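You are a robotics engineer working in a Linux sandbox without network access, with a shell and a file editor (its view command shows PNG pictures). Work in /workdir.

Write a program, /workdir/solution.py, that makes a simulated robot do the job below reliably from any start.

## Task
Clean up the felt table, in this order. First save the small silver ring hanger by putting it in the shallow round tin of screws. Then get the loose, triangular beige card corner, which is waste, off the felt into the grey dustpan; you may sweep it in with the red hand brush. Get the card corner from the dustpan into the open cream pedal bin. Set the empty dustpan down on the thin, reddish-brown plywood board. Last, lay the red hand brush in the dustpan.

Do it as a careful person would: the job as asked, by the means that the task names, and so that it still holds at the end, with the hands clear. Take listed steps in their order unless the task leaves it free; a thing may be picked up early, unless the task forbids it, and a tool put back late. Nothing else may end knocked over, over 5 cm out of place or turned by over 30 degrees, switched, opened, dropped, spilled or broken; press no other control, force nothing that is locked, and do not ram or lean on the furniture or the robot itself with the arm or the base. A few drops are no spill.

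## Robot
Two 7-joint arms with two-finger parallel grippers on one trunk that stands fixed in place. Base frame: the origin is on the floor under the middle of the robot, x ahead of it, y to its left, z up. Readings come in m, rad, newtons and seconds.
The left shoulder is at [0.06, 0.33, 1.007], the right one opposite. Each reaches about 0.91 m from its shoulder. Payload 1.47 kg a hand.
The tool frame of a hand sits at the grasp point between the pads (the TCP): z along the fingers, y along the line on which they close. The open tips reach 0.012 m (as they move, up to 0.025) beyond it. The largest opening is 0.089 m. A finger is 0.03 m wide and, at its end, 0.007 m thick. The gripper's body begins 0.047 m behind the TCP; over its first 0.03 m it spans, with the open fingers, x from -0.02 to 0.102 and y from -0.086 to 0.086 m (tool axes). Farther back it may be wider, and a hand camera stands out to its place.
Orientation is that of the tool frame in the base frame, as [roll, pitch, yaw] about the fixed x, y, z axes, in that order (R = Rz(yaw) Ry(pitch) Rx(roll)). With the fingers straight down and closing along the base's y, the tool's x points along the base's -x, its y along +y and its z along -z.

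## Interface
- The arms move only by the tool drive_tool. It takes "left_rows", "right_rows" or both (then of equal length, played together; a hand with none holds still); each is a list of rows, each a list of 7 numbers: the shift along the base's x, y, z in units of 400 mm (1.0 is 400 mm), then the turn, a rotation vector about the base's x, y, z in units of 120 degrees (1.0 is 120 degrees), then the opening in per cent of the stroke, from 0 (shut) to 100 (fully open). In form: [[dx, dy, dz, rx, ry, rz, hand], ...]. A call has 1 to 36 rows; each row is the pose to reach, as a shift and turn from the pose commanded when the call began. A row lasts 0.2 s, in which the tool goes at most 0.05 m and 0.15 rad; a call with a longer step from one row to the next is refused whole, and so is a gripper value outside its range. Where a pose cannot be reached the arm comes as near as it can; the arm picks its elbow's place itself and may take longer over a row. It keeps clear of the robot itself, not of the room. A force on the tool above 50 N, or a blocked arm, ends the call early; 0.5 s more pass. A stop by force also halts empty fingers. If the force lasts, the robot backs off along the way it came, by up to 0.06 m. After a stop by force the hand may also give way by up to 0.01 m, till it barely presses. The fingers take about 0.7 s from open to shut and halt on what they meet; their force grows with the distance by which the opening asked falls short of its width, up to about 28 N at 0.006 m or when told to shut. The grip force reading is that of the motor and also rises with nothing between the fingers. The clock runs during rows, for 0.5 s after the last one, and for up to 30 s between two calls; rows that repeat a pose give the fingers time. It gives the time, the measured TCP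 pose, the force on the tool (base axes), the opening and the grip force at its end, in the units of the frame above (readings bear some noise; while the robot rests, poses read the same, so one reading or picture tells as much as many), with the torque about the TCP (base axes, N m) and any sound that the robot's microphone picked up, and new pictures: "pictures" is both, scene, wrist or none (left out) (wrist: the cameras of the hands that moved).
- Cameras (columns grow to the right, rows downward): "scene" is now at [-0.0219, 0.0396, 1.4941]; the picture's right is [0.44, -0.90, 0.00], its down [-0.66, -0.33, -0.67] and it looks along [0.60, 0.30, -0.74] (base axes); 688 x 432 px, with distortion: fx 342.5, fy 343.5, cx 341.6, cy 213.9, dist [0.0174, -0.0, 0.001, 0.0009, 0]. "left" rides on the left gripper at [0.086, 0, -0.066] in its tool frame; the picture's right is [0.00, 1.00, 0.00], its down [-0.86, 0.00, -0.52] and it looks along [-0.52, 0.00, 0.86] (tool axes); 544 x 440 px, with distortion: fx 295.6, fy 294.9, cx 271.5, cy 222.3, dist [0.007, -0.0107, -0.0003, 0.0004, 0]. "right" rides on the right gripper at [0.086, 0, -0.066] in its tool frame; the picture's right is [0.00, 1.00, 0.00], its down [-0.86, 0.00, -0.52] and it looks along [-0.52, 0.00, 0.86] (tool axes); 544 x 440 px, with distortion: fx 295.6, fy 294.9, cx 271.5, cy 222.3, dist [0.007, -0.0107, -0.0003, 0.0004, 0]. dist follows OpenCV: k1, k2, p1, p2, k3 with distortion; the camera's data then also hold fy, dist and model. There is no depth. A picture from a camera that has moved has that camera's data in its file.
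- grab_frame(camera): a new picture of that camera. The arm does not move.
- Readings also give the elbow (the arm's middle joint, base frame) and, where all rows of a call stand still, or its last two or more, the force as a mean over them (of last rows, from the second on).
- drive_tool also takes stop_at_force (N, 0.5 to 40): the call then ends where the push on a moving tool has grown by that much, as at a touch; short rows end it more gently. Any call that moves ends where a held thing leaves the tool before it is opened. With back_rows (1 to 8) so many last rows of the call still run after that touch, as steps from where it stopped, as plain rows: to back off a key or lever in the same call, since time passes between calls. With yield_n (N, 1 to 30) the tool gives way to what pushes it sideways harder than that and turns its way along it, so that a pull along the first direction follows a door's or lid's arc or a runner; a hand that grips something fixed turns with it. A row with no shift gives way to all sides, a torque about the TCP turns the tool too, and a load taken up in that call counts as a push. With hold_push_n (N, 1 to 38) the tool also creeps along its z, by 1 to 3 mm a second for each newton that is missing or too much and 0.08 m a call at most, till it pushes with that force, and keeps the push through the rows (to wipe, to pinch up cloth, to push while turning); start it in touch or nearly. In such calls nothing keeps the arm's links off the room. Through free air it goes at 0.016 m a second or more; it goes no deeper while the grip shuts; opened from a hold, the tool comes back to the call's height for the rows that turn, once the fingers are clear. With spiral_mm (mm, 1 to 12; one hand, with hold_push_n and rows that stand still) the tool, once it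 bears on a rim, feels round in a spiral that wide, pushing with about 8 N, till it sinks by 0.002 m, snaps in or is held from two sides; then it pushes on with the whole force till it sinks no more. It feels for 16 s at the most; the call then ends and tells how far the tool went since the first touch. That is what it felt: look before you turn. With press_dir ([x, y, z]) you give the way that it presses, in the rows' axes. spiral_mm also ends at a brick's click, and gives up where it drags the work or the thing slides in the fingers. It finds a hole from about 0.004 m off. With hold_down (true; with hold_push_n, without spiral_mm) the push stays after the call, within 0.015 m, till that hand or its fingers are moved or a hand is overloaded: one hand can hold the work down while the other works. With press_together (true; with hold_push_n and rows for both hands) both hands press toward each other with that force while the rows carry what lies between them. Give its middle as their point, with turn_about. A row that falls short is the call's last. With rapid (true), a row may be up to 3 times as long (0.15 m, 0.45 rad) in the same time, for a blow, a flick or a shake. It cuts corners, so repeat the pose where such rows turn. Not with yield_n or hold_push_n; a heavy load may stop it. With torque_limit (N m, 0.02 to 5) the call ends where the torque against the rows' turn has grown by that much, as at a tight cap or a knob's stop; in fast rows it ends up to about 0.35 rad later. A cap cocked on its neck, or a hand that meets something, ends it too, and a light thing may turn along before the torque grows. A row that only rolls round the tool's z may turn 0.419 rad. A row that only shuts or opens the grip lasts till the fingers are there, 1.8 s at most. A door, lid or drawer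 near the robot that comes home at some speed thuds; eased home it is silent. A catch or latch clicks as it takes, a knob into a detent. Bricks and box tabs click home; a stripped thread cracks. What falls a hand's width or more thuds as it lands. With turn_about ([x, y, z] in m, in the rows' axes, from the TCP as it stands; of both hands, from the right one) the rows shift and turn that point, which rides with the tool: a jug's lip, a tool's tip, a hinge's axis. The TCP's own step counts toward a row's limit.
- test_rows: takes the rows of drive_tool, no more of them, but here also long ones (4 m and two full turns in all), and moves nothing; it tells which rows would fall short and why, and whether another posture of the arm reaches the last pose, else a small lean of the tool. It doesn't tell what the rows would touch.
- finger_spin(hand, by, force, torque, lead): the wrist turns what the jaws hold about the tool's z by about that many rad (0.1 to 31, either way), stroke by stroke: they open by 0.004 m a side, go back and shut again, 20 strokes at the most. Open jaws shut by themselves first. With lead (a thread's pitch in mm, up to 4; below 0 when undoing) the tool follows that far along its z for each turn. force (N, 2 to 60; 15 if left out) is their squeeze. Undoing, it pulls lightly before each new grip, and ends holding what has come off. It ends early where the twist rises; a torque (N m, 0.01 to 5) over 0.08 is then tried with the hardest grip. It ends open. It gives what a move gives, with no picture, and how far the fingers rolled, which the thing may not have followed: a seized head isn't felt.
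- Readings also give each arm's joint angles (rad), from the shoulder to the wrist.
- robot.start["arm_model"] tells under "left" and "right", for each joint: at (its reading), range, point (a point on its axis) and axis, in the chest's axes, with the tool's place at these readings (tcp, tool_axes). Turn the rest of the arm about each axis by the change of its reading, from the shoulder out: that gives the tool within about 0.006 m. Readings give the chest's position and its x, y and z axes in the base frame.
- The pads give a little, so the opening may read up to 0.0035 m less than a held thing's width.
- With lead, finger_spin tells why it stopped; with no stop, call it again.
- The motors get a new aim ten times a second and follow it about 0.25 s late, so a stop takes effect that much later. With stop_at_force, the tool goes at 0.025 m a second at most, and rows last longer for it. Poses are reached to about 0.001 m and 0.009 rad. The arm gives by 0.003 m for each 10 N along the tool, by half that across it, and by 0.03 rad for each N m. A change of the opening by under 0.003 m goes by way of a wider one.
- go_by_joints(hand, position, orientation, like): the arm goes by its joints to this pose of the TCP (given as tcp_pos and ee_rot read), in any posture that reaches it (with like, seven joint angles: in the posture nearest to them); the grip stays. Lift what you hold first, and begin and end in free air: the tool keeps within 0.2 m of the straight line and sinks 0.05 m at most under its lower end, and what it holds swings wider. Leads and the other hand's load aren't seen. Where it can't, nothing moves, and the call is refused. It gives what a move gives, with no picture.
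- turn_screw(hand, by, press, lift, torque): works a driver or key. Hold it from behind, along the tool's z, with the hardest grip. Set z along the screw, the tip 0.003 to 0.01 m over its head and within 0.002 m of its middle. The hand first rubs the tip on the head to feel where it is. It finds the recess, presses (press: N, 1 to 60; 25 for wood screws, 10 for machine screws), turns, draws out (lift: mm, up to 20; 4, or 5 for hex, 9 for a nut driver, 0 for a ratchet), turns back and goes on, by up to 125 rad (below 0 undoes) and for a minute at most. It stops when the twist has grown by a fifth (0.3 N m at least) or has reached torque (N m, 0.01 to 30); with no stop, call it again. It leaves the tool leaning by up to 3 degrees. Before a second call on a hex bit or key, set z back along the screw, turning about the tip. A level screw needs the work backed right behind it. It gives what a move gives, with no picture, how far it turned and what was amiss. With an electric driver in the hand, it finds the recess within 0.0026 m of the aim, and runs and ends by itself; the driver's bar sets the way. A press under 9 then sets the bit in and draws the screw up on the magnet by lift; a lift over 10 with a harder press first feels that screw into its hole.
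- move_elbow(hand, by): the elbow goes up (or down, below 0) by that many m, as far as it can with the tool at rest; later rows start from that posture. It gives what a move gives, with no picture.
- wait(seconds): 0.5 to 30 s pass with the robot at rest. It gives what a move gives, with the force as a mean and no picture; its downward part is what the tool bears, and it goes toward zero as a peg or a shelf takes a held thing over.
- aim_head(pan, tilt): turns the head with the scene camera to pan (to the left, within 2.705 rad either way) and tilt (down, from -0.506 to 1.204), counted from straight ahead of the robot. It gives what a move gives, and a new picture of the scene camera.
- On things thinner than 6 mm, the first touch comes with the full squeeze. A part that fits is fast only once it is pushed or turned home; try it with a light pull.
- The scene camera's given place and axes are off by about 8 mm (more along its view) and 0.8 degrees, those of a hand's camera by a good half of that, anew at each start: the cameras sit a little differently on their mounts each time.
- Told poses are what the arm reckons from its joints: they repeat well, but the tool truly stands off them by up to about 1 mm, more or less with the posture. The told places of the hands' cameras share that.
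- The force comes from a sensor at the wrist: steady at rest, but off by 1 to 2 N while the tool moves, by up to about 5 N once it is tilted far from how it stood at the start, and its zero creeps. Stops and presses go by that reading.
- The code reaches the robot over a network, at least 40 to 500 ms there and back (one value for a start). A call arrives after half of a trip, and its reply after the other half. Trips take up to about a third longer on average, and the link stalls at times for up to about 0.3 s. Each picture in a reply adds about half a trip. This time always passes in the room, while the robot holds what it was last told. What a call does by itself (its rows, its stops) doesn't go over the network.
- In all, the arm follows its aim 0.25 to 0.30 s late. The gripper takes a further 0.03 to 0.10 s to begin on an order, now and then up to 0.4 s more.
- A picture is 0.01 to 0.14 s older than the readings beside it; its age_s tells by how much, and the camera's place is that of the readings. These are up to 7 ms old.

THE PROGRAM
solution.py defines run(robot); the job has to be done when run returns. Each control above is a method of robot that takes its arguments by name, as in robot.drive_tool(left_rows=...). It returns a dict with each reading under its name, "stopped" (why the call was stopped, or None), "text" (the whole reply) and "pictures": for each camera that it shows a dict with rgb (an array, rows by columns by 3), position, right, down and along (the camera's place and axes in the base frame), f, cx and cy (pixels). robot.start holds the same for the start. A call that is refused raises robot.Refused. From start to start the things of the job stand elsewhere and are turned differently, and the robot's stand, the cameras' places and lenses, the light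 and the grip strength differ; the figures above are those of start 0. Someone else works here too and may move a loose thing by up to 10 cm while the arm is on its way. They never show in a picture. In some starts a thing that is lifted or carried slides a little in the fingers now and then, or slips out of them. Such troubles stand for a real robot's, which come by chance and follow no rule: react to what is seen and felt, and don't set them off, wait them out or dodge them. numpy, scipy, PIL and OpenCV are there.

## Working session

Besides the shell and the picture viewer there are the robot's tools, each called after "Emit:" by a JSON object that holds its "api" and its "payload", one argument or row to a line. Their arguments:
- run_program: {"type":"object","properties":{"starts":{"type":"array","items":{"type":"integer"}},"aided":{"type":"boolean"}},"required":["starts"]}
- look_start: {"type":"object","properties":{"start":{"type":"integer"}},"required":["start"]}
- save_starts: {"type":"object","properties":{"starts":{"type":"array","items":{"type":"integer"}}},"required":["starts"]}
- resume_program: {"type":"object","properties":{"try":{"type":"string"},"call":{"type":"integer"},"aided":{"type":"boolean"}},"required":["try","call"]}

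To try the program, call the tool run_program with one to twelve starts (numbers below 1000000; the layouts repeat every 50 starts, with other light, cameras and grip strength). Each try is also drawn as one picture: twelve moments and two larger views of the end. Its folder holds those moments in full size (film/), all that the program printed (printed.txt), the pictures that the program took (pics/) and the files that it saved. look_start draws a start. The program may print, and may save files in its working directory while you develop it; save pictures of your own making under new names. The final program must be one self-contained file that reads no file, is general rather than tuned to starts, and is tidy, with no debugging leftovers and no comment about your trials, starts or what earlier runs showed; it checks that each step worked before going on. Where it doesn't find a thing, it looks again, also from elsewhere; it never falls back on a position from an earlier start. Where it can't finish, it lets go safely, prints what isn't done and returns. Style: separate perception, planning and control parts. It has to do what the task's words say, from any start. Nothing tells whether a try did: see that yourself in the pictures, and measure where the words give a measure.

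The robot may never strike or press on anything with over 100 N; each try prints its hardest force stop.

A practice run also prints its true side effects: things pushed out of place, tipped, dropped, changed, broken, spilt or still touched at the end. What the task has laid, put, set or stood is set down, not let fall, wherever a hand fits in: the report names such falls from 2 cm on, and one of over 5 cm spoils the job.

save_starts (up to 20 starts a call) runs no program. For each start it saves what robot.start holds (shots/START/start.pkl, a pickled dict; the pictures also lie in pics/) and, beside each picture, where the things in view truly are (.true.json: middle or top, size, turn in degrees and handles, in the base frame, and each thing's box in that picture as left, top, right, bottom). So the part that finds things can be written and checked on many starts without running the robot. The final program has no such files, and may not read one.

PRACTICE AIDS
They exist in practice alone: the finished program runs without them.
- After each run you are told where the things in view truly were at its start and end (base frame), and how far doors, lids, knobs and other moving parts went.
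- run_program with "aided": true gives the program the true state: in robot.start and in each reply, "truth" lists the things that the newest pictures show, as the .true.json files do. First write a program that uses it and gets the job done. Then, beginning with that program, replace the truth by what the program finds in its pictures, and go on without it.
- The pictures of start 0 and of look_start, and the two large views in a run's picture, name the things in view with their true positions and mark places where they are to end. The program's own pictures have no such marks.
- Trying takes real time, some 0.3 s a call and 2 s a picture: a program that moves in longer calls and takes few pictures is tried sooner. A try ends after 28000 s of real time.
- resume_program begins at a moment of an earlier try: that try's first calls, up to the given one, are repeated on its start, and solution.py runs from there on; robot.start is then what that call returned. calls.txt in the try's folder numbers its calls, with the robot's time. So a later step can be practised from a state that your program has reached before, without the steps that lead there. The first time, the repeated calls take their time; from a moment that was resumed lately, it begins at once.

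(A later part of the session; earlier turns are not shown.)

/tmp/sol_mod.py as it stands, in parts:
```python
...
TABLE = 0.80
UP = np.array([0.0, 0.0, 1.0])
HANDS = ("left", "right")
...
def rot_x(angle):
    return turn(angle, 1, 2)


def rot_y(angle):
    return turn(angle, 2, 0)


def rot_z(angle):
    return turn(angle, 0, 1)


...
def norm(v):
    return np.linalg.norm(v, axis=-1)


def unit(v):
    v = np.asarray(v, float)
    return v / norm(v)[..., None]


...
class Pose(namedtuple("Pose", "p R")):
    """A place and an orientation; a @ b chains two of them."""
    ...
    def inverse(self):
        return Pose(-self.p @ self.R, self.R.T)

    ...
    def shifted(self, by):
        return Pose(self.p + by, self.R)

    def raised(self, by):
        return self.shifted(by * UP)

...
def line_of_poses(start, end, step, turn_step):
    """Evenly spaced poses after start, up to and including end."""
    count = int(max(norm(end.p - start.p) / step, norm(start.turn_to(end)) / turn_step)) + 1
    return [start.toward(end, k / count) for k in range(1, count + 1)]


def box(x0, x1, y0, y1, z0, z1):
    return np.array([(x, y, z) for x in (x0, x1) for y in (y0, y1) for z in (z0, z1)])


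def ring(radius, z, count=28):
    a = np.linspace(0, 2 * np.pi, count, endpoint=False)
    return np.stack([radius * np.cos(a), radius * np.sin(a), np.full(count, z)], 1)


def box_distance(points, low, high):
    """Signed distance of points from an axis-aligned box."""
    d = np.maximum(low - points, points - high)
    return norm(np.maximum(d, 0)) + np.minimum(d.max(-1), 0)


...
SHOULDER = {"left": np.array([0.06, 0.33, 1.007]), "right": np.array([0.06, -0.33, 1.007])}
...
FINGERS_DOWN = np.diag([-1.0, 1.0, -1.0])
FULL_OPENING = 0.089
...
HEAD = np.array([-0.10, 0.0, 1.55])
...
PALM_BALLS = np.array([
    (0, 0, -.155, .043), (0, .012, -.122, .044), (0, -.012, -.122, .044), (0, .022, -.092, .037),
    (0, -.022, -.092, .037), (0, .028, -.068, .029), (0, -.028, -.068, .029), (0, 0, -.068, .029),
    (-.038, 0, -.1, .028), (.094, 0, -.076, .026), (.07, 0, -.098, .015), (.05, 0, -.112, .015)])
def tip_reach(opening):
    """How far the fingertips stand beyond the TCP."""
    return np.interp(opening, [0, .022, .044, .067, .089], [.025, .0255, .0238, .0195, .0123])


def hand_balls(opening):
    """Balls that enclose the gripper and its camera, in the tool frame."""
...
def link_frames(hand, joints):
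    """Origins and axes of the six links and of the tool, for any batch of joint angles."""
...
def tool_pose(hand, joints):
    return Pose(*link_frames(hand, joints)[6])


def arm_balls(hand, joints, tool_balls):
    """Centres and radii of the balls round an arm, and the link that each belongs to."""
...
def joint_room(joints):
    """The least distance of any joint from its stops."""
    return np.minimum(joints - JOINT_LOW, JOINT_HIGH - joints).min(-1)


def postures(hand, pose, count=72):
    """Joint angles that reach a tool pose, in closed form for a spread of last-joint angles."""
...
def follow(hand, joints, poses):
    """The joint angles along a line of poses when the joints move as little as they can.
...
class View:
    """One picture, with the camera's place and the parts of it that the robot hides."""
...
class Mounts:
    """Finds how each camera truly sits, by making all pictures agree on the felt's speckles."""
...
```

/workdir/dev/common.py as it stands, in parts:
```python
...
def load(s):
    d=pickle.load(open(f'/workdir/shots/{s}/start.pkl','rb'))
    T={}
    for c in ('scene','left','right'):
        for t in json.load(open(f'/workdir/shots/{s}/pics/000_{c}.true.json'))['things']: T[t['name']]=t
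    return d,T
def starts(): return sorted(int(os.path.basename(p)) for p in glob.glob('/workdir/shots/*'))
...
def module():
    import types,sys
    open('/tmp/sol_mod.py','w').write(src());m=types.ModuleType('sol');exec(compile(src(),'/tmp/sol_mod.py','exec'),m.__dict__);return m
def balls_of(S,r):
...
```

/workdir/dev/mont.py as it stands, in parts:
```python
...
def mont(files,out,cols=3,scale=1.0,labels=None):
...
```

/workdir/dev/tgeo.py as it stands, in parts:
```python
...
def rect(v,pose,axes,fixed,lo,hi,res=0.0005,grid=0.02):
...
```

View /workdir/view/a.png

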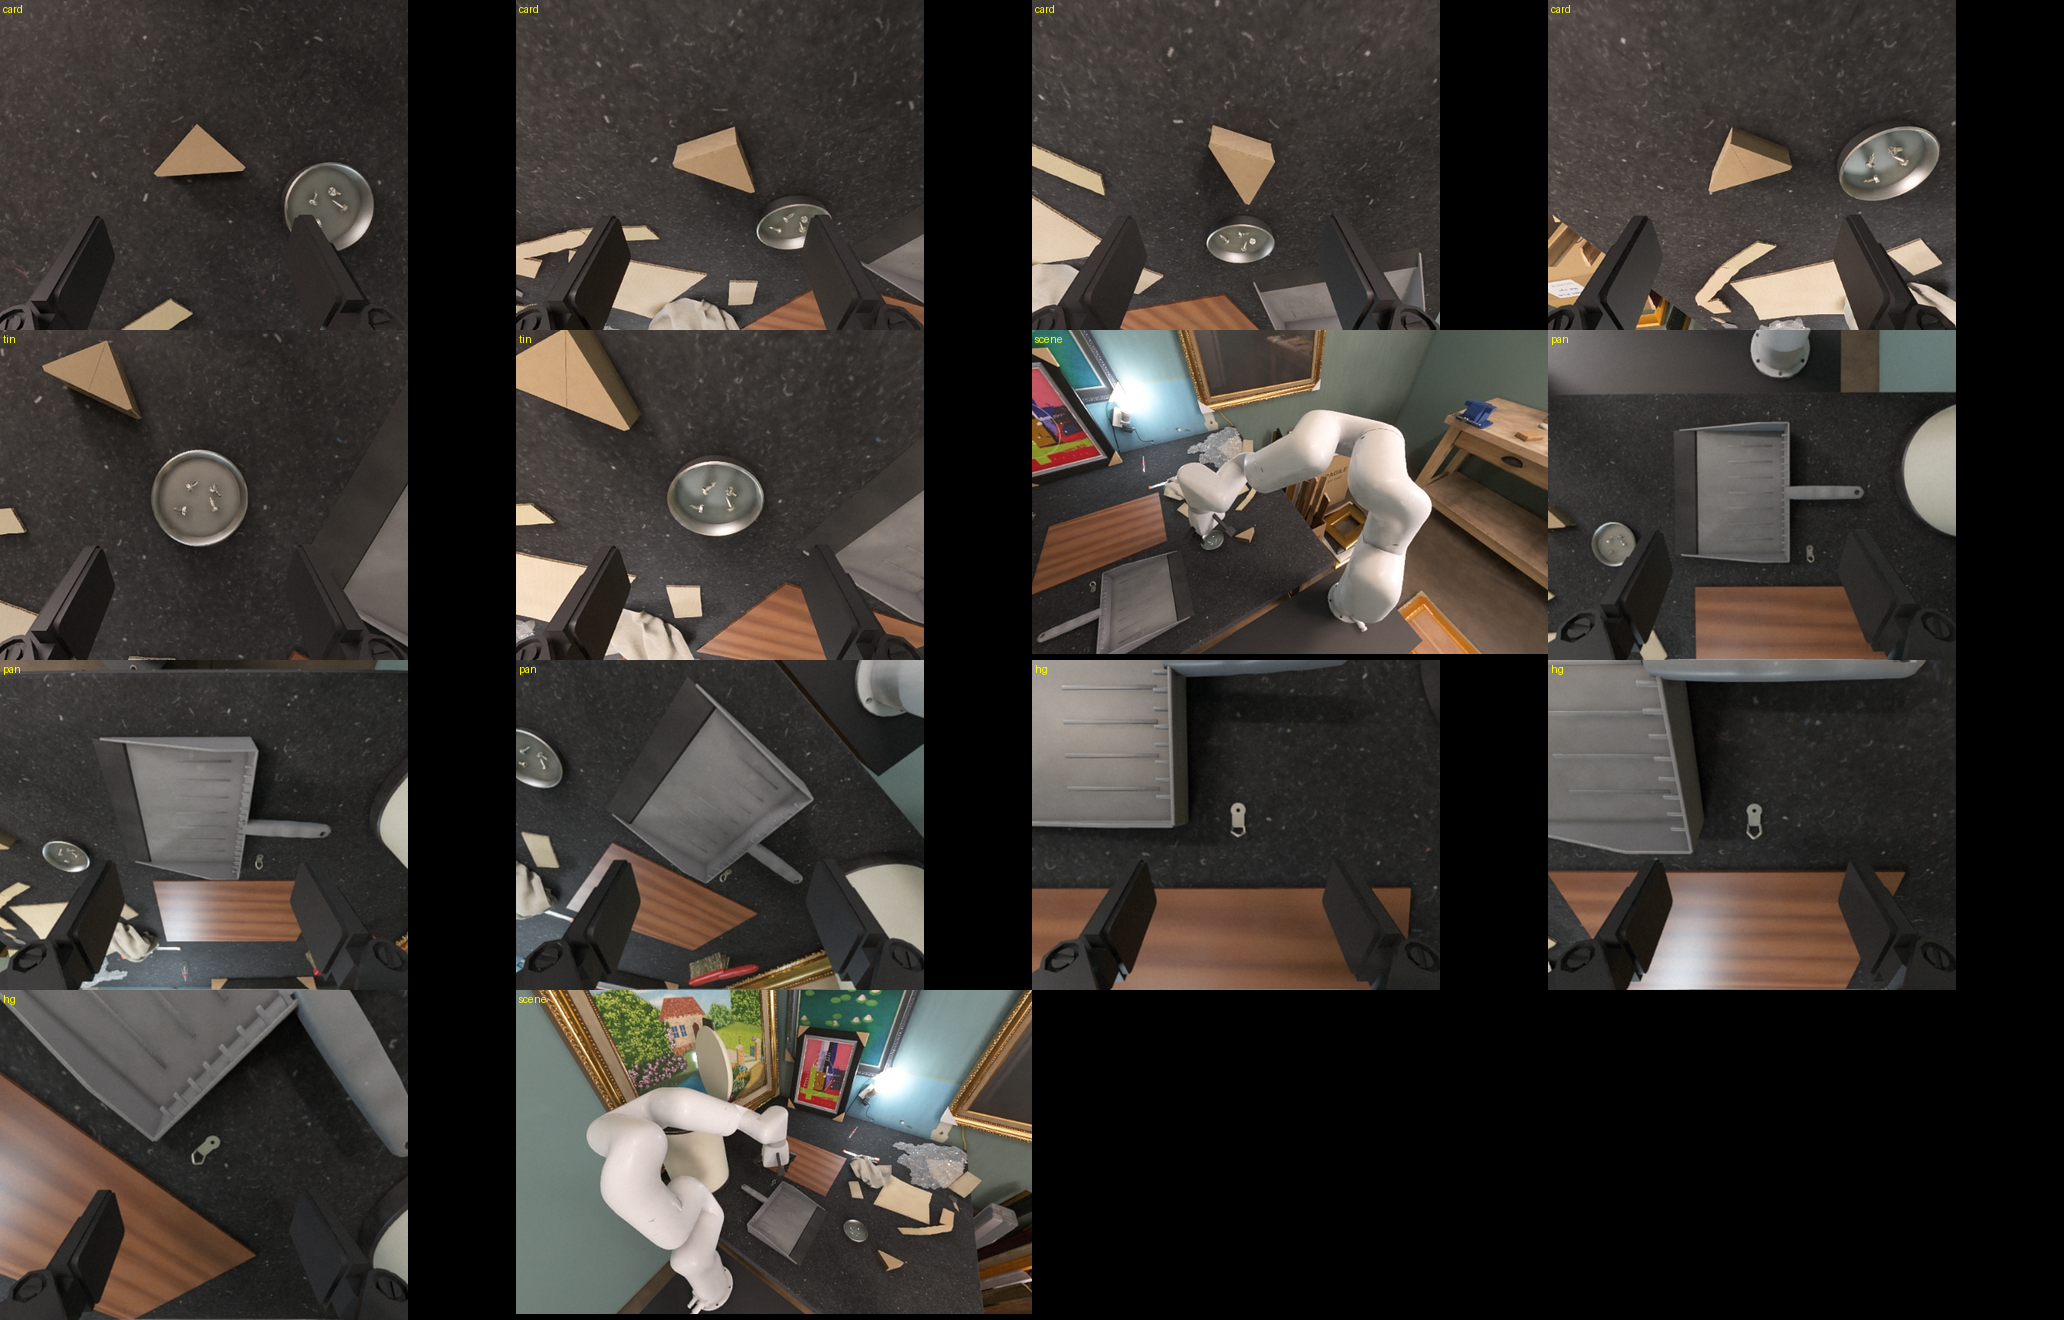

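View /workdir/view/b.png

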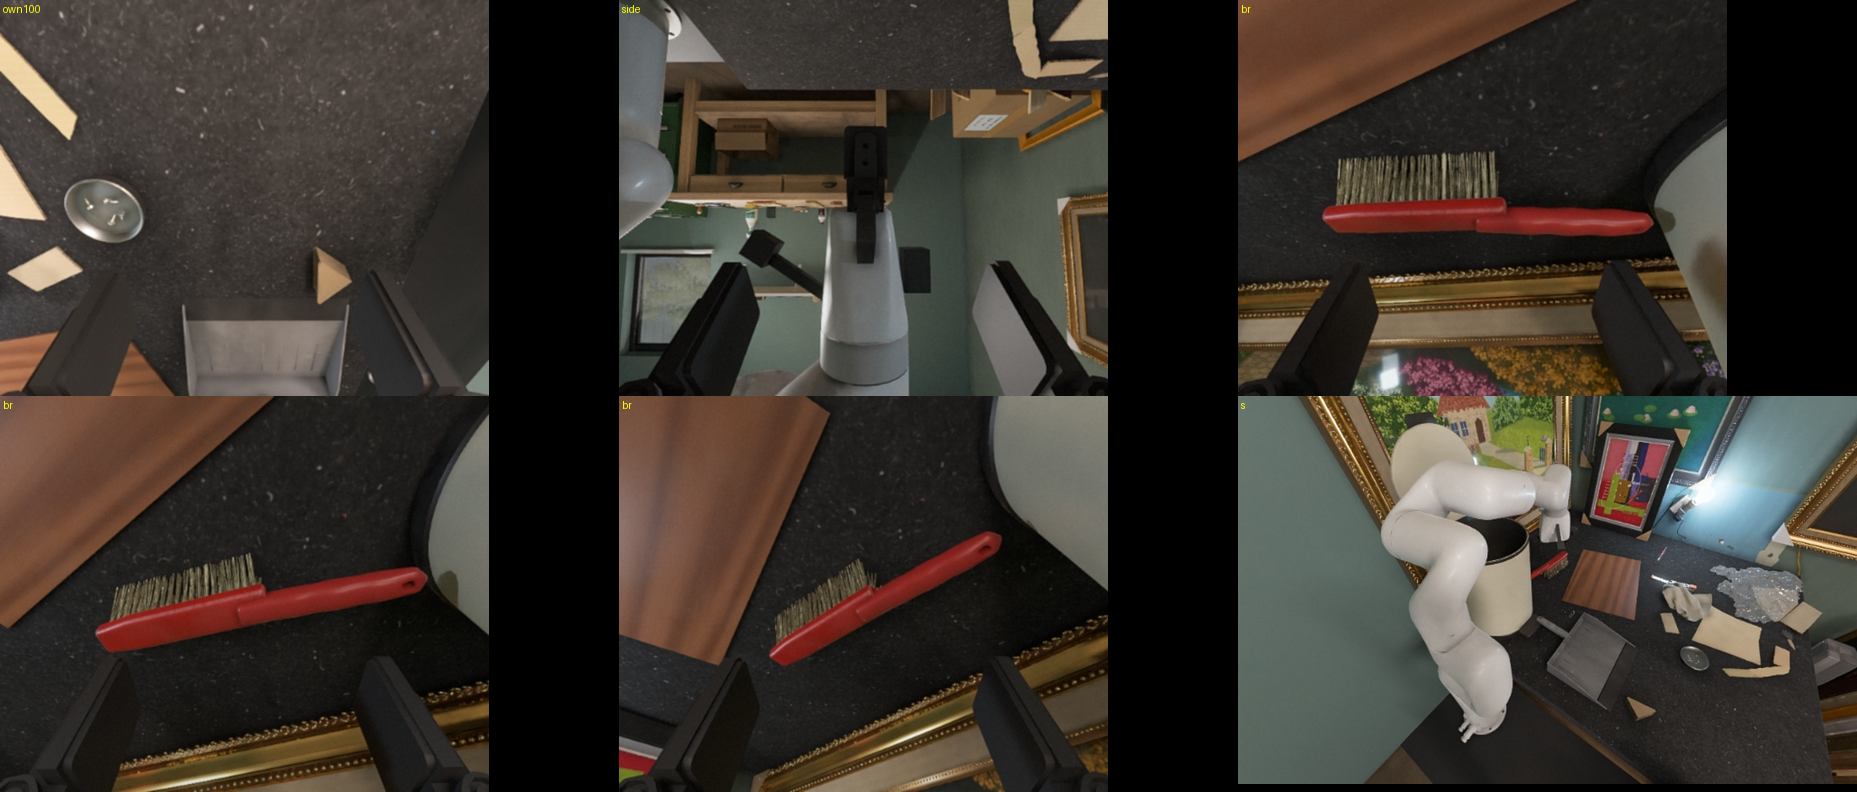

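```bash
cd /workdir; cat > dev/src/20_things.py <<'E'

# ======================================================================================
# Models of the things
# ======================================================================================

Part = namedtuple("Part", "points colour")
Grip = namedtuple("Grip", "point yaw width cost")
Thing = namedtuple("Thing", "shape pose")


class Shape:
    """A thing as it rests on a level surface: its convex parts and the places to take it by.

    At a grip the jaws shut square to the direction yaw. The fingers may lean along that
    direction by any of the leans, given in degrees.
    """

    def __init__(self, name, parts, grips=(), leans=(0,)):
        self.name, self.parts, self.grips, self.leans = name, parts, grips, leans
        self.lows = np.array([part.points.min(0) for part in parts])
        self.highs = np.array([part.points.max(0) for part in parts])
        self.corners = np.vstack([part.points for part in parts])
        self.middle = (self.lows.min(0) + self.highs.max(0)) / 2
        self.radius = norm(self.corners - self.middle).max()

    def distance(self, points):
        return box_distance(points[..., None, :], self.lows, self.highs).min(-1)

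    @cached_property
    def skin(self):
        """Points spread over the thing, the outermost ones first."""
        cloud = np.vstack([np.linspace(part.points[:, None], part.points[None], 7).reshape(-1, 3)
                           for part in self.parts])
        gap = norm(cloud - self.middle)
        chosen = []
        while gap.max() > min(0.03, 0.6 * self.radius) or not chosen:
            chosen.append(cloud[gap.argmax()])
            to_new = norm(cloud - chosen[-1])
            gap = np.minimum(gap, to_new) if len(chosen) > 1 else to_new
        return np.array(chosen)

    def tipped(self, by, grips):
        """The same thing resting on another side."""
        floor = (self.corners @ by.T)[:, 2].min()
        moved = Pose(-floor * UP, by)
        parts = [Part(moved.place(part.points), part.colour) for part in self.parts]
        grips = [grip._replace(point=moved.place(grip.point)) for grip in grips]
        return Shape(self.name, parts, grips, self.leans)


def bar(start, end, width):
    """A bar along x; each of its ends is (x, lowest z, highest z)."""
    return np.array([(x, y, z) for x, *heights in (start, end)
                     for y in (-width / 2, width / 2) for z in heights])


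def drum(bottom, top):
    """A round body; its bottom and its top are each (radius, z)."""
    return np.vstack([ring(*bottom), ring(*top)])


HANGER = Shape("hanger", [
    Part(bar((-.0165, 0, .002), (.004, 0, .003), .012), "steel"),
    Part(bar((.004, .001, .005), (.0155, .010, .014), .015), "steel"),
], [Grip((.002, 0, .002), 0, .016, 0)], leans=(0, 12, 25))

TIN_RADIUS = 0.041
TIN = Shape("tin", [Part(drum((TIN_RADIUS, 0), (TIN_RADIUS, .014)), "steel")])

CARD = Shape("card", [
    Part(np.array([(x, y, z) for x, y in ((-.038, 0), (.038, 0), (0, .038)) for z in (0, .027)]), "card"),
], [Grip((0, .019, .012), 0, .038, 0)], leans=(0, 15, -15, 30))
CARD_ON_BASE = CARD.tipped(rot_x(np.pi / 2), [Grip((0, .012, .0135), 0, .027, 0)])
CARD_ON_LEG = CARD.tipped(rot_x(np.pi / 2) @ rot_z(-0.75 * np.pi), [Grip((0, .016, .0135), 0, .027, 0)])

PAN_FLOOR = 0.003
PAN_BODY = np.array([(-.046, -.1225), (.1715, .1225)])
PAN = Shape("dustpan", [
    Part(box(-.044, .128, -.1225, .1225, 0, PAN_FLOOR), "grey"),
    Part(box(.128, .1715, -.1225, .1225, 0, .002), "dark"),
    Part(box(-.046, -.034, -.1225, .1225, 0, .05), "grey"),
    *(Part(bar(start, end, .004) + (0, side * .1205, 0), "grey") for side in (-1, 1) for start, end in (
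        ((-.044, 0, .05), (.005, 0, .05)), ((.005, 0, .05), (.06, 0, .034)),
        ((.06, 0, .034), (.16, 0, .006)))),
    Part(bar((-.044, .033, .051), (-.1715, .047, .064), .024), "grey"),
], [Grip((-.075, 0, .046), 0, .024, 0), Grip((-.1, 0, .048), 0, .024, .3), Grip((-.13, 0, .052), 0, .024, 1.2)],
    leans=(0, 15, -15, 30, -30, 45, 60))

BRUSH_GRIPS = [Grip((x, 0, z), 0, width, cost) for x, z, width, cost in (
    (.035, .056, .035, 0), (.075, .056, .035, .2), (.115, .056, .035, .7),
    (-.04, .061, .025, .3), (-.08, .063, .025, .8), (-.118, .066, .025, 1.5))]
BRUSH = Shape("brush", [
    Part(box(-.02, .138, -.017, .017, .046, .063), "red"),
    Part(bar((.005, .049, .069), (-.142, .057, .077), .025), "red"),
    Part(box(-.012, .14, -.018, .018, 0, .046), "bristle"),
], BRUSH_GRIPS, leans=(0, 15, -15, 30, -30, 45, 60, 72))
FALLEN_BRUSH_GRIPS = [Grip((x, 0, z), 0, width, cost) for x, z, width, cost in (
    (-.04, .061, .02, 0), (-.08, .063, .02, .6), (-.118, .066, .02, 1.4))]
BRUSH_ON_SIDES = [BRUSH.tipped(rot_x(side * np.pi / 2), FALLEN_BRUSH_GRIPS) for side in (1, -1)]

BOARD_HALF = np.array([.195, .145])
BOARD_TOP = 0.004
BOARD = Shape("board", [Part(box(-.195, .195, -.145, .145, 0, BOARD_TOP), "wood")])

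BIN_RADIUS, BIN_HEIGHT, LID_MIDDLE = 0.125, 0.345, np.array([0, .148, .474])


class BinShape(Shape):
    """The open bin: its y axis points to the upright lid."""

    def distance(self, points):
        """The distance from its wall, lid and fittings, with room for a misjudged lid."""
        share = np.clip(points[..., 2] / BIN_HEIGHT, 0, 1)
        wall = np.hypot(norm(points[..., :2]) - (.107 + .012 * share), points[..., 2] - share * BIN_HEIGHT)
        from_lid = points - LID_MIDDLE
        lid = np.hypot(np.maximum(norm(from_lid[..., ::2]) - BIN_RADIUS, 0), from_lid[..., 1])
        fittings = box_distance(points[..., None, :], self.lows[3:], self.highs[3:]).min(-1)
        return np.minimum.reduce([wall - .011, lid - .022, fittings - .005])


BIN = BinShape("bin", [
    Part(drum((.112, .02), (.122, .33)), "cream"),
    Part(drum((BIN_RADIUS, .33), (BIN_RADIUS, BIN_HEIGHT)), "dark"),
    Part(drum((BIN_RADIUS, -.008), (BIN_RADIUS, .008)) @ rot_x(np.radians(86)).T + LID_MIDDLE, "cream"),
    Part(box(-.04, .04, .12, .16, .31, .365), "dark"),
    Part(box(-.035, .035, .14, .175, .59, .625), "dark"),
    Part(box(-.04, .04, -.18, -.11, .01, .05), "dark"),
])

STANCES = {"hanger": [HANGER], "tin": [TIN], "card": [CARD, CARD_ON_BASE, CARD_ON_LEG], "dustpan": [PAN],
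           "brush": [BRUSH, *BRUSH_ON_SIDES], "board": [BOARD], "bin": [BIN]}
E
cat > dev/src/50_plan.py <<'E'

# ======================================================================================
# Planning: free space and paths
# ======================================================================================

Wall = namedtuple("Wall", "normal offset")
Load = namedtuple("Load", "shape pose")

LINK_MARGIN = 0.008
TRAVEL_MARGIN = 0.025
CLUTTER_HEIGHT = 0.045
AMPLE = 0.08


def pair_gaps(a, a_radii, b, b_radii):
    """The gaps between every ball of one set and every ball of another."""
    square = ((a * a).sum(-1)[..., :, None] + (b * b).sum(-1)[..., None, :]
              - 2 * a @ np.swapaxes(b, -1, -2))
    return np.sqrt(np.maximum(square, 0)) - a_radii[:, None] - b_radii


class Room:
    """What one arm, with its opening and its load, has to keep clear of."""

    def __init__(self, hand, things, walls, other_arm, opening, load=None):
        self.hand, self.things, self.walls, self.load = hand, things, walls, load
        self.other_arm = other_arm
        self.tool_balls = hand_balls(opening)
        if load:
            skin = load.pose.place(load.shape.skin)
            self.tool_balls = np.vstack([self.tool_balls, np.column_stack([skin, np.zeros(len(skin))])])

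    def distance(self, points, floor=TABLE):
        flat = points.reshape(-1, 3)
        off_mast = flat - HEAD
        off_mast[:, 2] = np.maximum(off_mast[:, 2], 0)
        least = np.minimum.reduce([flat[:, 2] - floor, norm(off_mast) - 0.05, norm(flat - HEAD) - 0.14]
                                  + [wall.offset - flat @ wall.normal for wall in self.walls])
        for shape, pose in self.things:
            local = pose.local(flat)
            near = box_distance(local, shape.lows.min(0), shape.highs.max(0)) < 0.07 + AMPLE
            least[near] = np.minimum(least[near], shape.distance(local[near]))
        return least.reshape(points.shape[:-1])

    def tool_clearance(self, pose):
        return (self.distance(pose.place(self.tool_balls[:, :3])) - self.tool_balls[:, 3]).min()

    def clearances(self, joints, floor=TABLE):
        """The free space round the arm's links and round its tool, for a batch of postures."""
        centres, radii, link = arm_balls(self.hand, joints, self.tool_balls)
        gaps = self.distance(centres, floor) - radii
        gaps = np.minimum(gaps, pair_gaps(centres, radii, *self.other_arm).min(-1) - 0.015)
        for near, far in ((link <= 1, link >= 4), ((link == 2) | (link == 3), link == 6)):
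            own = pair_gaps(centres[..., far, :], radii[far], centres[..., near, :], radii[near])
            gaps[..., far] = np.minimum(gaps[..., far], own.min(-1) + 0.005)
        links = gaps[..., (link > 0) & (link < 6)].min(-1) - LINK_MARGIN
        return np.minimum(links, AMPLE), np.minimum(gaps[..., link == 6].min(-1), AMPLE)

    def travel_clearance(self, joints):
        """The free space on a move by the joints, above any clutter and with a large load level."""
        clearance = np.minimum(*self.clearances(joints, TABLE + CLUTTER_HEIGHT))
        if self.load and self.load.shape.radius > 0.1:
            upright = (tool_pose(self.hand, joints).R @ self.load.pose.R)[..., 2, 2]
            clearance = np.minimum(clearance, 0.5 * (upright - 0.75))
        return clearance


class Router:
    """Finds a path in joint space between two postures."""

    def __init__(self, room, start, goal, margin, rng):
        self.room, self.margin, self.rng = room, margin, rng
        self.ends = np.array([start, goal])
        self.end_clearance = room.travel_clearance(self.ends)

    def slack(self, joints):
        """Clearance beyond what is needed; less is needed close to a cramped end of the path."""
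        from_ends = abs(joints[:, None] - self.ends).max(-1)
        need = (self.end_clearance - 0.004 + 0.03 * from_ends).min(1)
        return self.room.travel_clearance(joints) - np.minimum(need, self.margin)

    def free(self, a, b):
        way = np.linspace(a, b, int(abs(b - a).sum() / 0.07) + 3)
        tcp = tool_pose(self.room.hand, way).p
        chord = np.linspace(tcp[0], tcp[-1], len(way))
        if norm(tcp - chord).max() > 0.17 or tcp[:, 2].min() < min(tcp[0, 2], tcp[-1, 2]) - 0.04:
            return False
        return self.slack(way[2::5]).min() > 0 and self.slack(way).min() > 0

    def samples(self, count, spread):
        start, goal = self.ends
        joints = start + self.rng.random((count, 1)) * (goal - start)
        scale = spread * self.rng.random((count, 1)) * [1.0, 0.8, 1.0, 0.8, 0.7, 0.7, 0.4]
        joints = joints + self.rng.normal(size=(count, 7)) * scale
        joints = joints[(joint_room(joints) > 0.25) & (tool_pose(self.room.hand, joints).p[:, 0] > -0.05)]
        return joints[self.slack(joints) > 0.01]

    def path(self):
        """The postures to pass, the goal last; None if no path is found."""
        start, goal = self.ends
        if self.free(start, goal):
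            return [goal]
        trees = [[(start, None)], [(goal, None)]]
        for spread in (0.7, 1.2, 1.2, 1.8, 1.8):
            nodes = self.samples(250, spread)
            for node in nodes[np.argsort(norm(nodes - start) + norm(nodes - goal))][:70]:
                links = [self.attach(tree, node) for tree in trees]
                if all(links):
                    return self.shortened(self.branch(links[0])[::-1] + self.branch(links[1])[1:])
        return None

    def attach(self, tree, node):
        nearest = sorted(tree[1:], key=lambda entry: norm(entry[0] - node))[:2]
        for parent in [tree[0]] + nearest:
            if self.free(parent[0], node):
                tree.append((node, parent))
                return tree[-1]
        return None

    @staticmethod
    def branch(entry):
        nodes = []
        while entry:
            node, entry = entry
            nodes.append(node)
        return nodes

    def shortened(self, nodes):
        kept, at = [], 0
        while at < len(nodes) - 1:
            at = next((k for k in range(len(nodes) - 1, at + 1, -1) if self.free(nodes[at], nodes[k])), at + 1)
            kept.append(nodes[at])
        return kept


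# ======================================================================================
# Planning: taking and setting down
# ======================================================================================

Grasp = namedtuple("Grasp", "pose width cost")
Access = namedtuple("Access", "line entries costs")
Goal = namedtuple("Goal", "pose cost")
Transfer = namedtuple("Transfer", "hand grasp goal pick entry cost")

FINGER_ROOM = 0.026
TIP_GAP = 0.001


def grasps_of(shape):
    """The poses of the tool, in the thing's frame, in which it can be taken."""
    found = []
    for point, yaw, width, cost in shape.grips:
        for degrees in shape.leans:
            lean = np.radians(degrees)
            lowest = tip_reach(width) * np.cos(lean) + 0.015 * abs(np.sin(lean)) + TIP_GAP
            for flip in (0, np.pi):
                axes = rot_z(yaw + flip) @ FINGERS_DOWN @ rot_y(lean)
                back = np.clip((lowest - point[2]) / np.cos(lean), 0.004, 0.02)
                tcp = point - back * axes[:, 2]
                tcp[2] = max(tcp[2], lowest)
                awkward = lean ** 2 * (0.6 if shape.radius > 0.03 else 30)
                found.append(Grasp(Pose(tcp, axes), width, cost + awkward))
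    return sorted(found, key=lambda grasp: grasp.cost)


def polyline(poses, step=0.03, turn_step=0.12):
    """Evenly spaced poses along a chain of poses, both ends included."""
    return poses[:1] + [pose for a, b in zip(poses, poses[1:]) for pose in line_of_poses(a, b, step, turn_step)]


class Planner:
    """Chooses hands, grasps and postures for a given state of the table and the arms."""

    def __init__(self, things, walls, joints):
        self.things, self.walls, self.joints = things, walls, joints

    def room(self, hand, opening, load=None, idle_arm_yields=False):
        other = HANDS[hand == "left"]
        centres, radii, link = arm_balls(other, self.joints[other], hand_balls(FULL_OPENING)[:len(PALM_BALLS)])
        if not idle_arm_yields:
            fingers = tool_pose(other, self.joints[other]).place([(0, 0, -0.02)])
            other_arm = np.vstack([centres, fingers]), np.append(radii, 0.08)
        else:
            other_arm = centres[link == 0], radii[link == 0] + 0.06
        things = [thing for name, thing in self.things.items() if not (load and name == load.shape.name)]
        return Room(hand, things, self.walls, other_arm, opening, load)

    def holding(self, hand, shape, grasp, idle_arm_yields=True):
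        return self.room(hand, grasp.width + FINGER_ROOM, Load(shape, grasp.pose.inverse()), idle_arm_yields)

    def ways_out(self, hand, pose):
        """Lines on which the tool may leave a pose, with what each costs."""
        inward = unit((SHOULDER[hand] - pose.p) * [1, 1, 0])
        off_bin = unit((pose.p - self.things["bin"].pose.p) * [1, 1, 0])
        yield [pose, pose.raised(0.115)], 0.0
        for side, cost in ((0.06 * inward, 0.1), (0.07 * off_bin, 0.1), (0.07 * (inward + off_bin), 0.15)):
            yield [pose, pose.raised(0.045), pose.raised(0.115).shifted(side)], cost

    def access(self, room, pose):
        """The best line to a tool pose, with the postures in which it can be entered."""
        hand = room.hand
        if norm(pose.p - SHOULDER[hand]) > 0.906 or room.tool_clearance(pose) < -0.003:
            return None
        joints = postures(hand, pose)
        if not len(joints):
            return None
        joints = joints[::len(joints) // 90 + 1]
        clear = room.clearances(joints)[0]
        rank = np.argsort(posture_cost(hand, joints) + cramp_cost(clear))
        joints = spread_out(joints[rank[clear[rank] > 0]], 10)
        best = None
        for corners, cost in self.ways_out(hand, pose) if len(joints) else ():
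            line = polyline(corners, 0.04)
            track, miss = follow(hand, joints, line)
            links, tool = room.clearances(track)
            at_entry = room.travel_clearance(track[:, -1])
            ok = (miss < 0.002) & (joint_room(track).min(1) > 0.12) & (joint_room(track[:, -1]) > 0.22)
            ok &= (links.min(1) > 0) & (tool.min(1) > -0.003) & (at_entry > 0.003)
            costs = cost + posture_cost(hand, track[:, -1]) + cramp_cost(links.min(1)) + cramp_cost(at_entry)
            if ok.any() and (best is None or costs[ok].min() < best.costs.min()):
                best = Access(corners[::-1], track[ok, -1], costs[ok])
            if ok.any() and min(links[ok].min(1).max(), at_entry[ok].max()) > 0.03:
                break
        return best

    def best_goal(self, room, goals, grasp_pose, starts, start_costs, limit):
        """The cheapest goal that a held thing can be taken to from one of some postures."""
        best, tried = None, 0
        for goal in goals:
            if goal.cost + start_costs.min() + 0.2 > limit or tried >= 25:
                break
            way = self.access(room, goal.pose @ grasp_pose)
            if way:
                tried += 1
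                total = (start_costs[:, None] + way.costs + goal.cost
                         + travel_cost(starts[:, None], way.entries))
                i, j = np.unravel_index(total.argmin(), total.shape)
                if total[i, j] < limit:
                    limit, best = total[i, j], (total[i, j], goal, i, way.line, way.entries[j])
        return best

    def transfer(self, thing, goals, limit=np.inf):
        """The best way for one hand to take a thing to one of its goals; None if there is none."""
        picks = []
        for hand in HANDS:
            for grasp in grasps_of(thing.shape):
                room = self.holding(hand, thing.shape, grasp)
                way = self.access(room, thing.pose @ grasp.pose)
                if way:
                    costs = grasp.cost + way.costs + 0.5 * travel_cost(self.joints[hand], way.entries)
                    picks.append((costs, room, grasp, way))
        best = None
        for costs, room, grasp, way in sorted(picks, key=lambda pick: pick[0].min()):
            found = self.best_goal(room, goals, grasp.pose, way.entries, costs, limit)
            if found:
                limit, goal, i = found[:3]
                best = Transfer(room.hand, grasp, goal, way.line, way.entries[i], limit)
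        return best


def spread_out(joints, count):
    """The first postures of a list that differ clearly from each other."""
    kept = []
    for posture in joints:
        if len(kept) < count and all(abs(posture - other).max() > 0.25 for other in kept):
            kept.append(posture)
    return np.array(kept)


def cramp_cost(clearance):
    return 1.5 * np.clip(1 - clearance / 0.045, 0, 1) ** 2


def travel_cost(start, end):
    return 0.08 * (abs(end - start) * [1, 1, 1, 1, 1, 1, 0.4]).sum(-1)


def posture_cost(hand, joints):
    """Dislikes joints near their stops, and an elbow that is low or behind the shoulder."""
    elbow = link_frames(hand, joints)[2][0] - SHOULDER[hand]
    return (2.0 * np.maximum(0.5 - joint_room(joints), 0) + 1.0 * np.maximum(0.15 - elbow[..., 2], 0)
            + 2.0 * np.maximum(-elbow[..., 0], 0))


# ======================================================================================
# Planning: where things are to go
# ======================================================================================

def by_cost(goals):
    return sorted(goals, key=lambda goal: goal.cost)


def turns(count):
    return np.linspace(0, 2 * np.pi, count, endpoint=False)


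def tilted_goals(shape, middles, tilts, tilt_cost):
    """Goals that bring the middle of a thing to given points, at any turn and some tilt."""
    goals = []
    for middle, cost in middles:
        for tilt in np.radians(tilts):
            for toward in turns(8) if tilt else (0,):
                for yaw in turns(6 if tilt else 12):
                    axes = rot_z(toward) @ rot_y(tilt) @ rot_z(yaw - toward)
                    place = middle + 0.5 * shape.radius * np.sin(tilt) * UP - axes @ shape.middle
                    goals.append(Goal(Pose(place, axes), cost + tilt_cost * tilt ** 2))
    return by_cost(goals)


def goals_in_tin(shape, tin):
    return tilted_goals(shape, [(tin.pose.place((0, 0, 0.014 + shape.middle[2])), 0)], (0, 15), 8.0)


def goals_in_bin(shape, bin_):
    spots = [(0, -0.025, -0.03, 0), (0, -0.03, 0.015, 0.5)]
    return tilted_goals(shape, [(bin_.pose.place((x, y, BIN_HEIGHT + z)), cost) for x, y, z, cost in spots],
                        (0, 25, 50, 70), 0.5)


def card_goals_in_pan(shape, pan):
    spots = [(0.05, 0, 0), (0.075, 0, 0.3), (0.06, 0.04, 0.4), (0.06, -0.04, 0.4)]
    return tilted_goals(shape, [(pan.pose.place((x, y, PAN_FLOOR + shape.middle[2])), cost) for x, y, cost in spots],
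                        (0,), 0)


def goals_on_board(shape, board):
    """Poses of the dustpan with its whole body on the board, the nearer to the middle the better."""
    goals = []
    body = box(*PAN_BODY.T.ravel(), 0, 0)
    for yaw in turns(24):
        axes = rot_z(yaw)
        spread = (body @ axes.T)[:, :2]
        low, high = -BOARD_HALF - spread.min(0) + 0.008, BOARD_HALF - spread.max(0) - 0.008
        if (low > high + 0.002).any():
            continue
        ideal = np.clip(0, low + np.minimum(0.012, (high - low) / 2), high - np.minimum(0.012, (high - low) / 2))
        places = [np.clip(ideal + step, low, high) for step in [0] + list(ring(0.035, 0, 6)[:, :2])]
        for place in np.unique(np.round(places, 3), axis=0):
            pose = Pose.flat(*place, yaw, BOARD_TOP)
            overhang = max(0, (abs(pose.place(shape.corners)[:, :2]) - BOARD_HALF).max())
            edge = np.minimum(place - low, high - place).min()
            cost = 12 * norm(place) + 8 * overhang + 40 * max(0, 0.012 - edge)
            goals.append(Goal(board.pose @ pose, cost))
    return by_cost(goals)


def brush_goals_in_pan(shape, pan):
    """Poses of the brush with its head on the pan's floor, clear of the walls and the handle."""
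    points = np.vstack([np.linspace(part.points[:, None], part.points[None], 11).reshape(-1, 3)
                        for part in shape.parts])
    points = np.unique(np.round(points / 0.004) * 0.004, axis=0)
    head = shape.parts[2].points
    goals = []
    for yaw in turns(24):
        turned, foot = (p @ rot_z(yaw).T + PAN_FLOOR * UP for p in (points, head))
        centre = rot_z(yaw) @ (shape.middle * [1, 1, 0])
        fitting = []
        for x in np.arange(0.02, 0.111, 0.015):
            for y in np.arange(-0.06, 0.061, 0.015):
                place = np.array([x, y, 0]) - centre
                low, high = (foot + place).min(0), (foot + place).max(0)
                room = min(low[0] + 0.034, 0.16 - high[0], low[1] + 0.1185, 0.1185 - high[1])
                if room > 0.009:
                    cost = 12 * np.hypot(x - 0.04, y) + 50 * max(0, 0.02 - room) + 10 * max(0, high[0] - 0.128)
                    fitting.append((cost, place))
        kept = 0
        for cost, place in sorted(fitting, key=lambda entry: entry[0]):
            if kept < 2 and box_distance((turned + place)[:, None], PAN.lows[2:], PAN.highs[2:]).min() > 0.003:
                kept += 1
                goals.append(Goal(pan.pose @ Pose.flat(*place[:2], yaw, PAN_FLOOR), cost))
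    return by_cost(goals)
E
cat >> dev/common.py <<'E'
NAMES={'picture hanger':'hanger','screw tin':'tin','card corner':'card','dustpan':'dustpan','pedal bin':'bin','plywood backing board':'board','hand brush':'brush'}
def truth_things(S,T):
    out={}
    for k,n in NAMES.items():
        if k in T:
            t=T[k];yaw=np.radians(t['yaw']+(135 if n=='card' else 0))
            out[n]=S.Thing(S.STANCES[n][0],S.Pose.flat(*t['centre'][:2],yaw))
    return out
def truth_wall(S,things):
    pan=things['dustpan'].pose;n=-pan.R[:,0];n=n*np.cos(0.13)-S.UP*np.sin(0.13)
    foot=pan.place((-(0.85-0.288),0,0));return [S.Wall(n,foot@n)]
E
cat > dev/tplan.py <<'E'
import sys,time; sys.path.insert(0,'/workdir/dev')
from common import *
S=module();np.set_printoptions(precision=2,suppress=True,linewidth=200)
for s in map(int,sys.argv[1:]):
    d,T=load(s);th=truth_things(S,T);W=truth_wall(S,th);J={h:np.array(d[h+'_joint angles']) for h in S.HANDS}
    out='%2d '%s
    for name,target,gf in (('hanger','tin',S.goals_in_tin),('card','dustpan',S.card_goals_in_pan),('card','bin',S.goals_in_bin),('dustpan','board',S.goals_on_board),('brush','dustpan',S.brush_goals_in_pan)):
        if name not in th: continue
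        t=time.time();P=S.Planner(th,W,J);G=gf(th[name].shape,th[target]);x=P.transfer(th[name],G)
        if x is None: out+='| %s NONE %.1fs'%(name[:4],time.time()-t);pose=G[0].pose
        else:
            pose=x.goal.pose;out+='| %s %s c%.1f g%.1f l%2d x%.2f %.1fs'%(name[:4],x.hand[0],x.cost,x.goal.cost,round(np.degrees(np.arccos(-x.grasp.pose.R[2,2]))),x.grasp.pose.p[0],time.time()-t)
        if target in('tin','bin'): del th[name]
        else: th[name]=S.Thing(th[name].shape,pose)
    print(out,flush=True)
E
OMP_NUM_THREADS=1 timeout 500 python3 dev/tplan.py 1 0 35 38
```

```text
 1 | hang l c1.7 g0.0 l12 x0.01 0.3s| card r c0.3 g0.0 l15 x0.00 0.9s| card l c0.5 g0.0 l15 x-0.00 1.2s| dust l c0.6 g0.0 l 0 x-0.07 1.3s| brus l c1.7 g0.3 l45 x0.03 0.7s
 0 | hang l c2.8 g0.5 l12 x-0.00 0.2s| card l c0.2 g0.0 l 0 x0.00 0.3s| card l c0.4 g0.0 l15 x0.00 2.0s| dust l c3.5 g1.8 l 0 x-0.10 3.0s| brus NONE 0.1s
35 | hang l c1.7 g0.0 l12 x-0.00 0.1s| card r c0.4 g0.0 l15 x0.00 0.6s| card l c0.5 g0.0 l15 x-0.00 1.3s| dust l c0.7 g0.0 l15 x-0.08 1.1s| brus NONE 0.1s
38 | hang l c1.7 g0.0 l12 x-0.00 0.1s| card l c0.5 g0.0 l15 x-0.00 0.8s| card l c0.5 g0.0 l15 x-0.00 3.1s| dust l c0.7 g0.0 l15 x-0.07 1.4s| brus NONE 0.1s
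```

```bash
cd /workdir; cat > dev/tfing.py <<'E'
import sys; sys.path.insert(0,'/workdir/dev')
from tgeo import *
d,T=load(13);L=pickle.load(open('runs/008_start13/log.pkl','rb'));M=S.Mounts();V=[]
for r in [d]+L:
    for c,p in r['pictures'].items():
        v=S.View(c,p,M,balls_of(S,r));M.add(v);V.append(v)
V=V[3:]
for v,r in zip(V,L): print(r['tag'],v.camera,v.told.p)
ims=[]
for i,op in ((1,0.0),(3,0.0356),(5,0.089)):
    own=V[i+1];tool=own.told@S.HAND_CAMERA.inverse()
    im=rect(V[i],tool,(1,2),0.0,(-.1,-.14),(.1,.04),res=0.0003,grid=0.01)
    for x,y,z,r in S.hand_balls(op):
        if abs(x)<1e-6: cv2.circle(im,(int((y+.1)/.0003),int((.04-z)/.0003)),int(r/.0003),(255,0,0),1)
    ims.append(im)
mont(ims,'view/a.png',3,1)
E
timeout 100 python3 dev/tfing.py
```

```text
side left [0.4    0.0286 1.0648]
front0 left [0.4    0.0286 1.0648]
own0 right [ 0.4008 -0.3064  1.0664]
front40 left [0.4    0.0286 1.0648]
own40 right [ 0.4014 -0.3065  1.0662]
front100 left [0.4    0.0286 1.0648]
own100 right [ 0.4014 -0.3065  1.0662]
side left [0.3998 0.0288 1.0649]
br left [0.5924 0.2857 0.9809]
br left [0.5777 0.3632 1.0501]
br left [0.4973 0.3553 1.0751]
s scene [-0.0286  0.0507  1.5024]
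```

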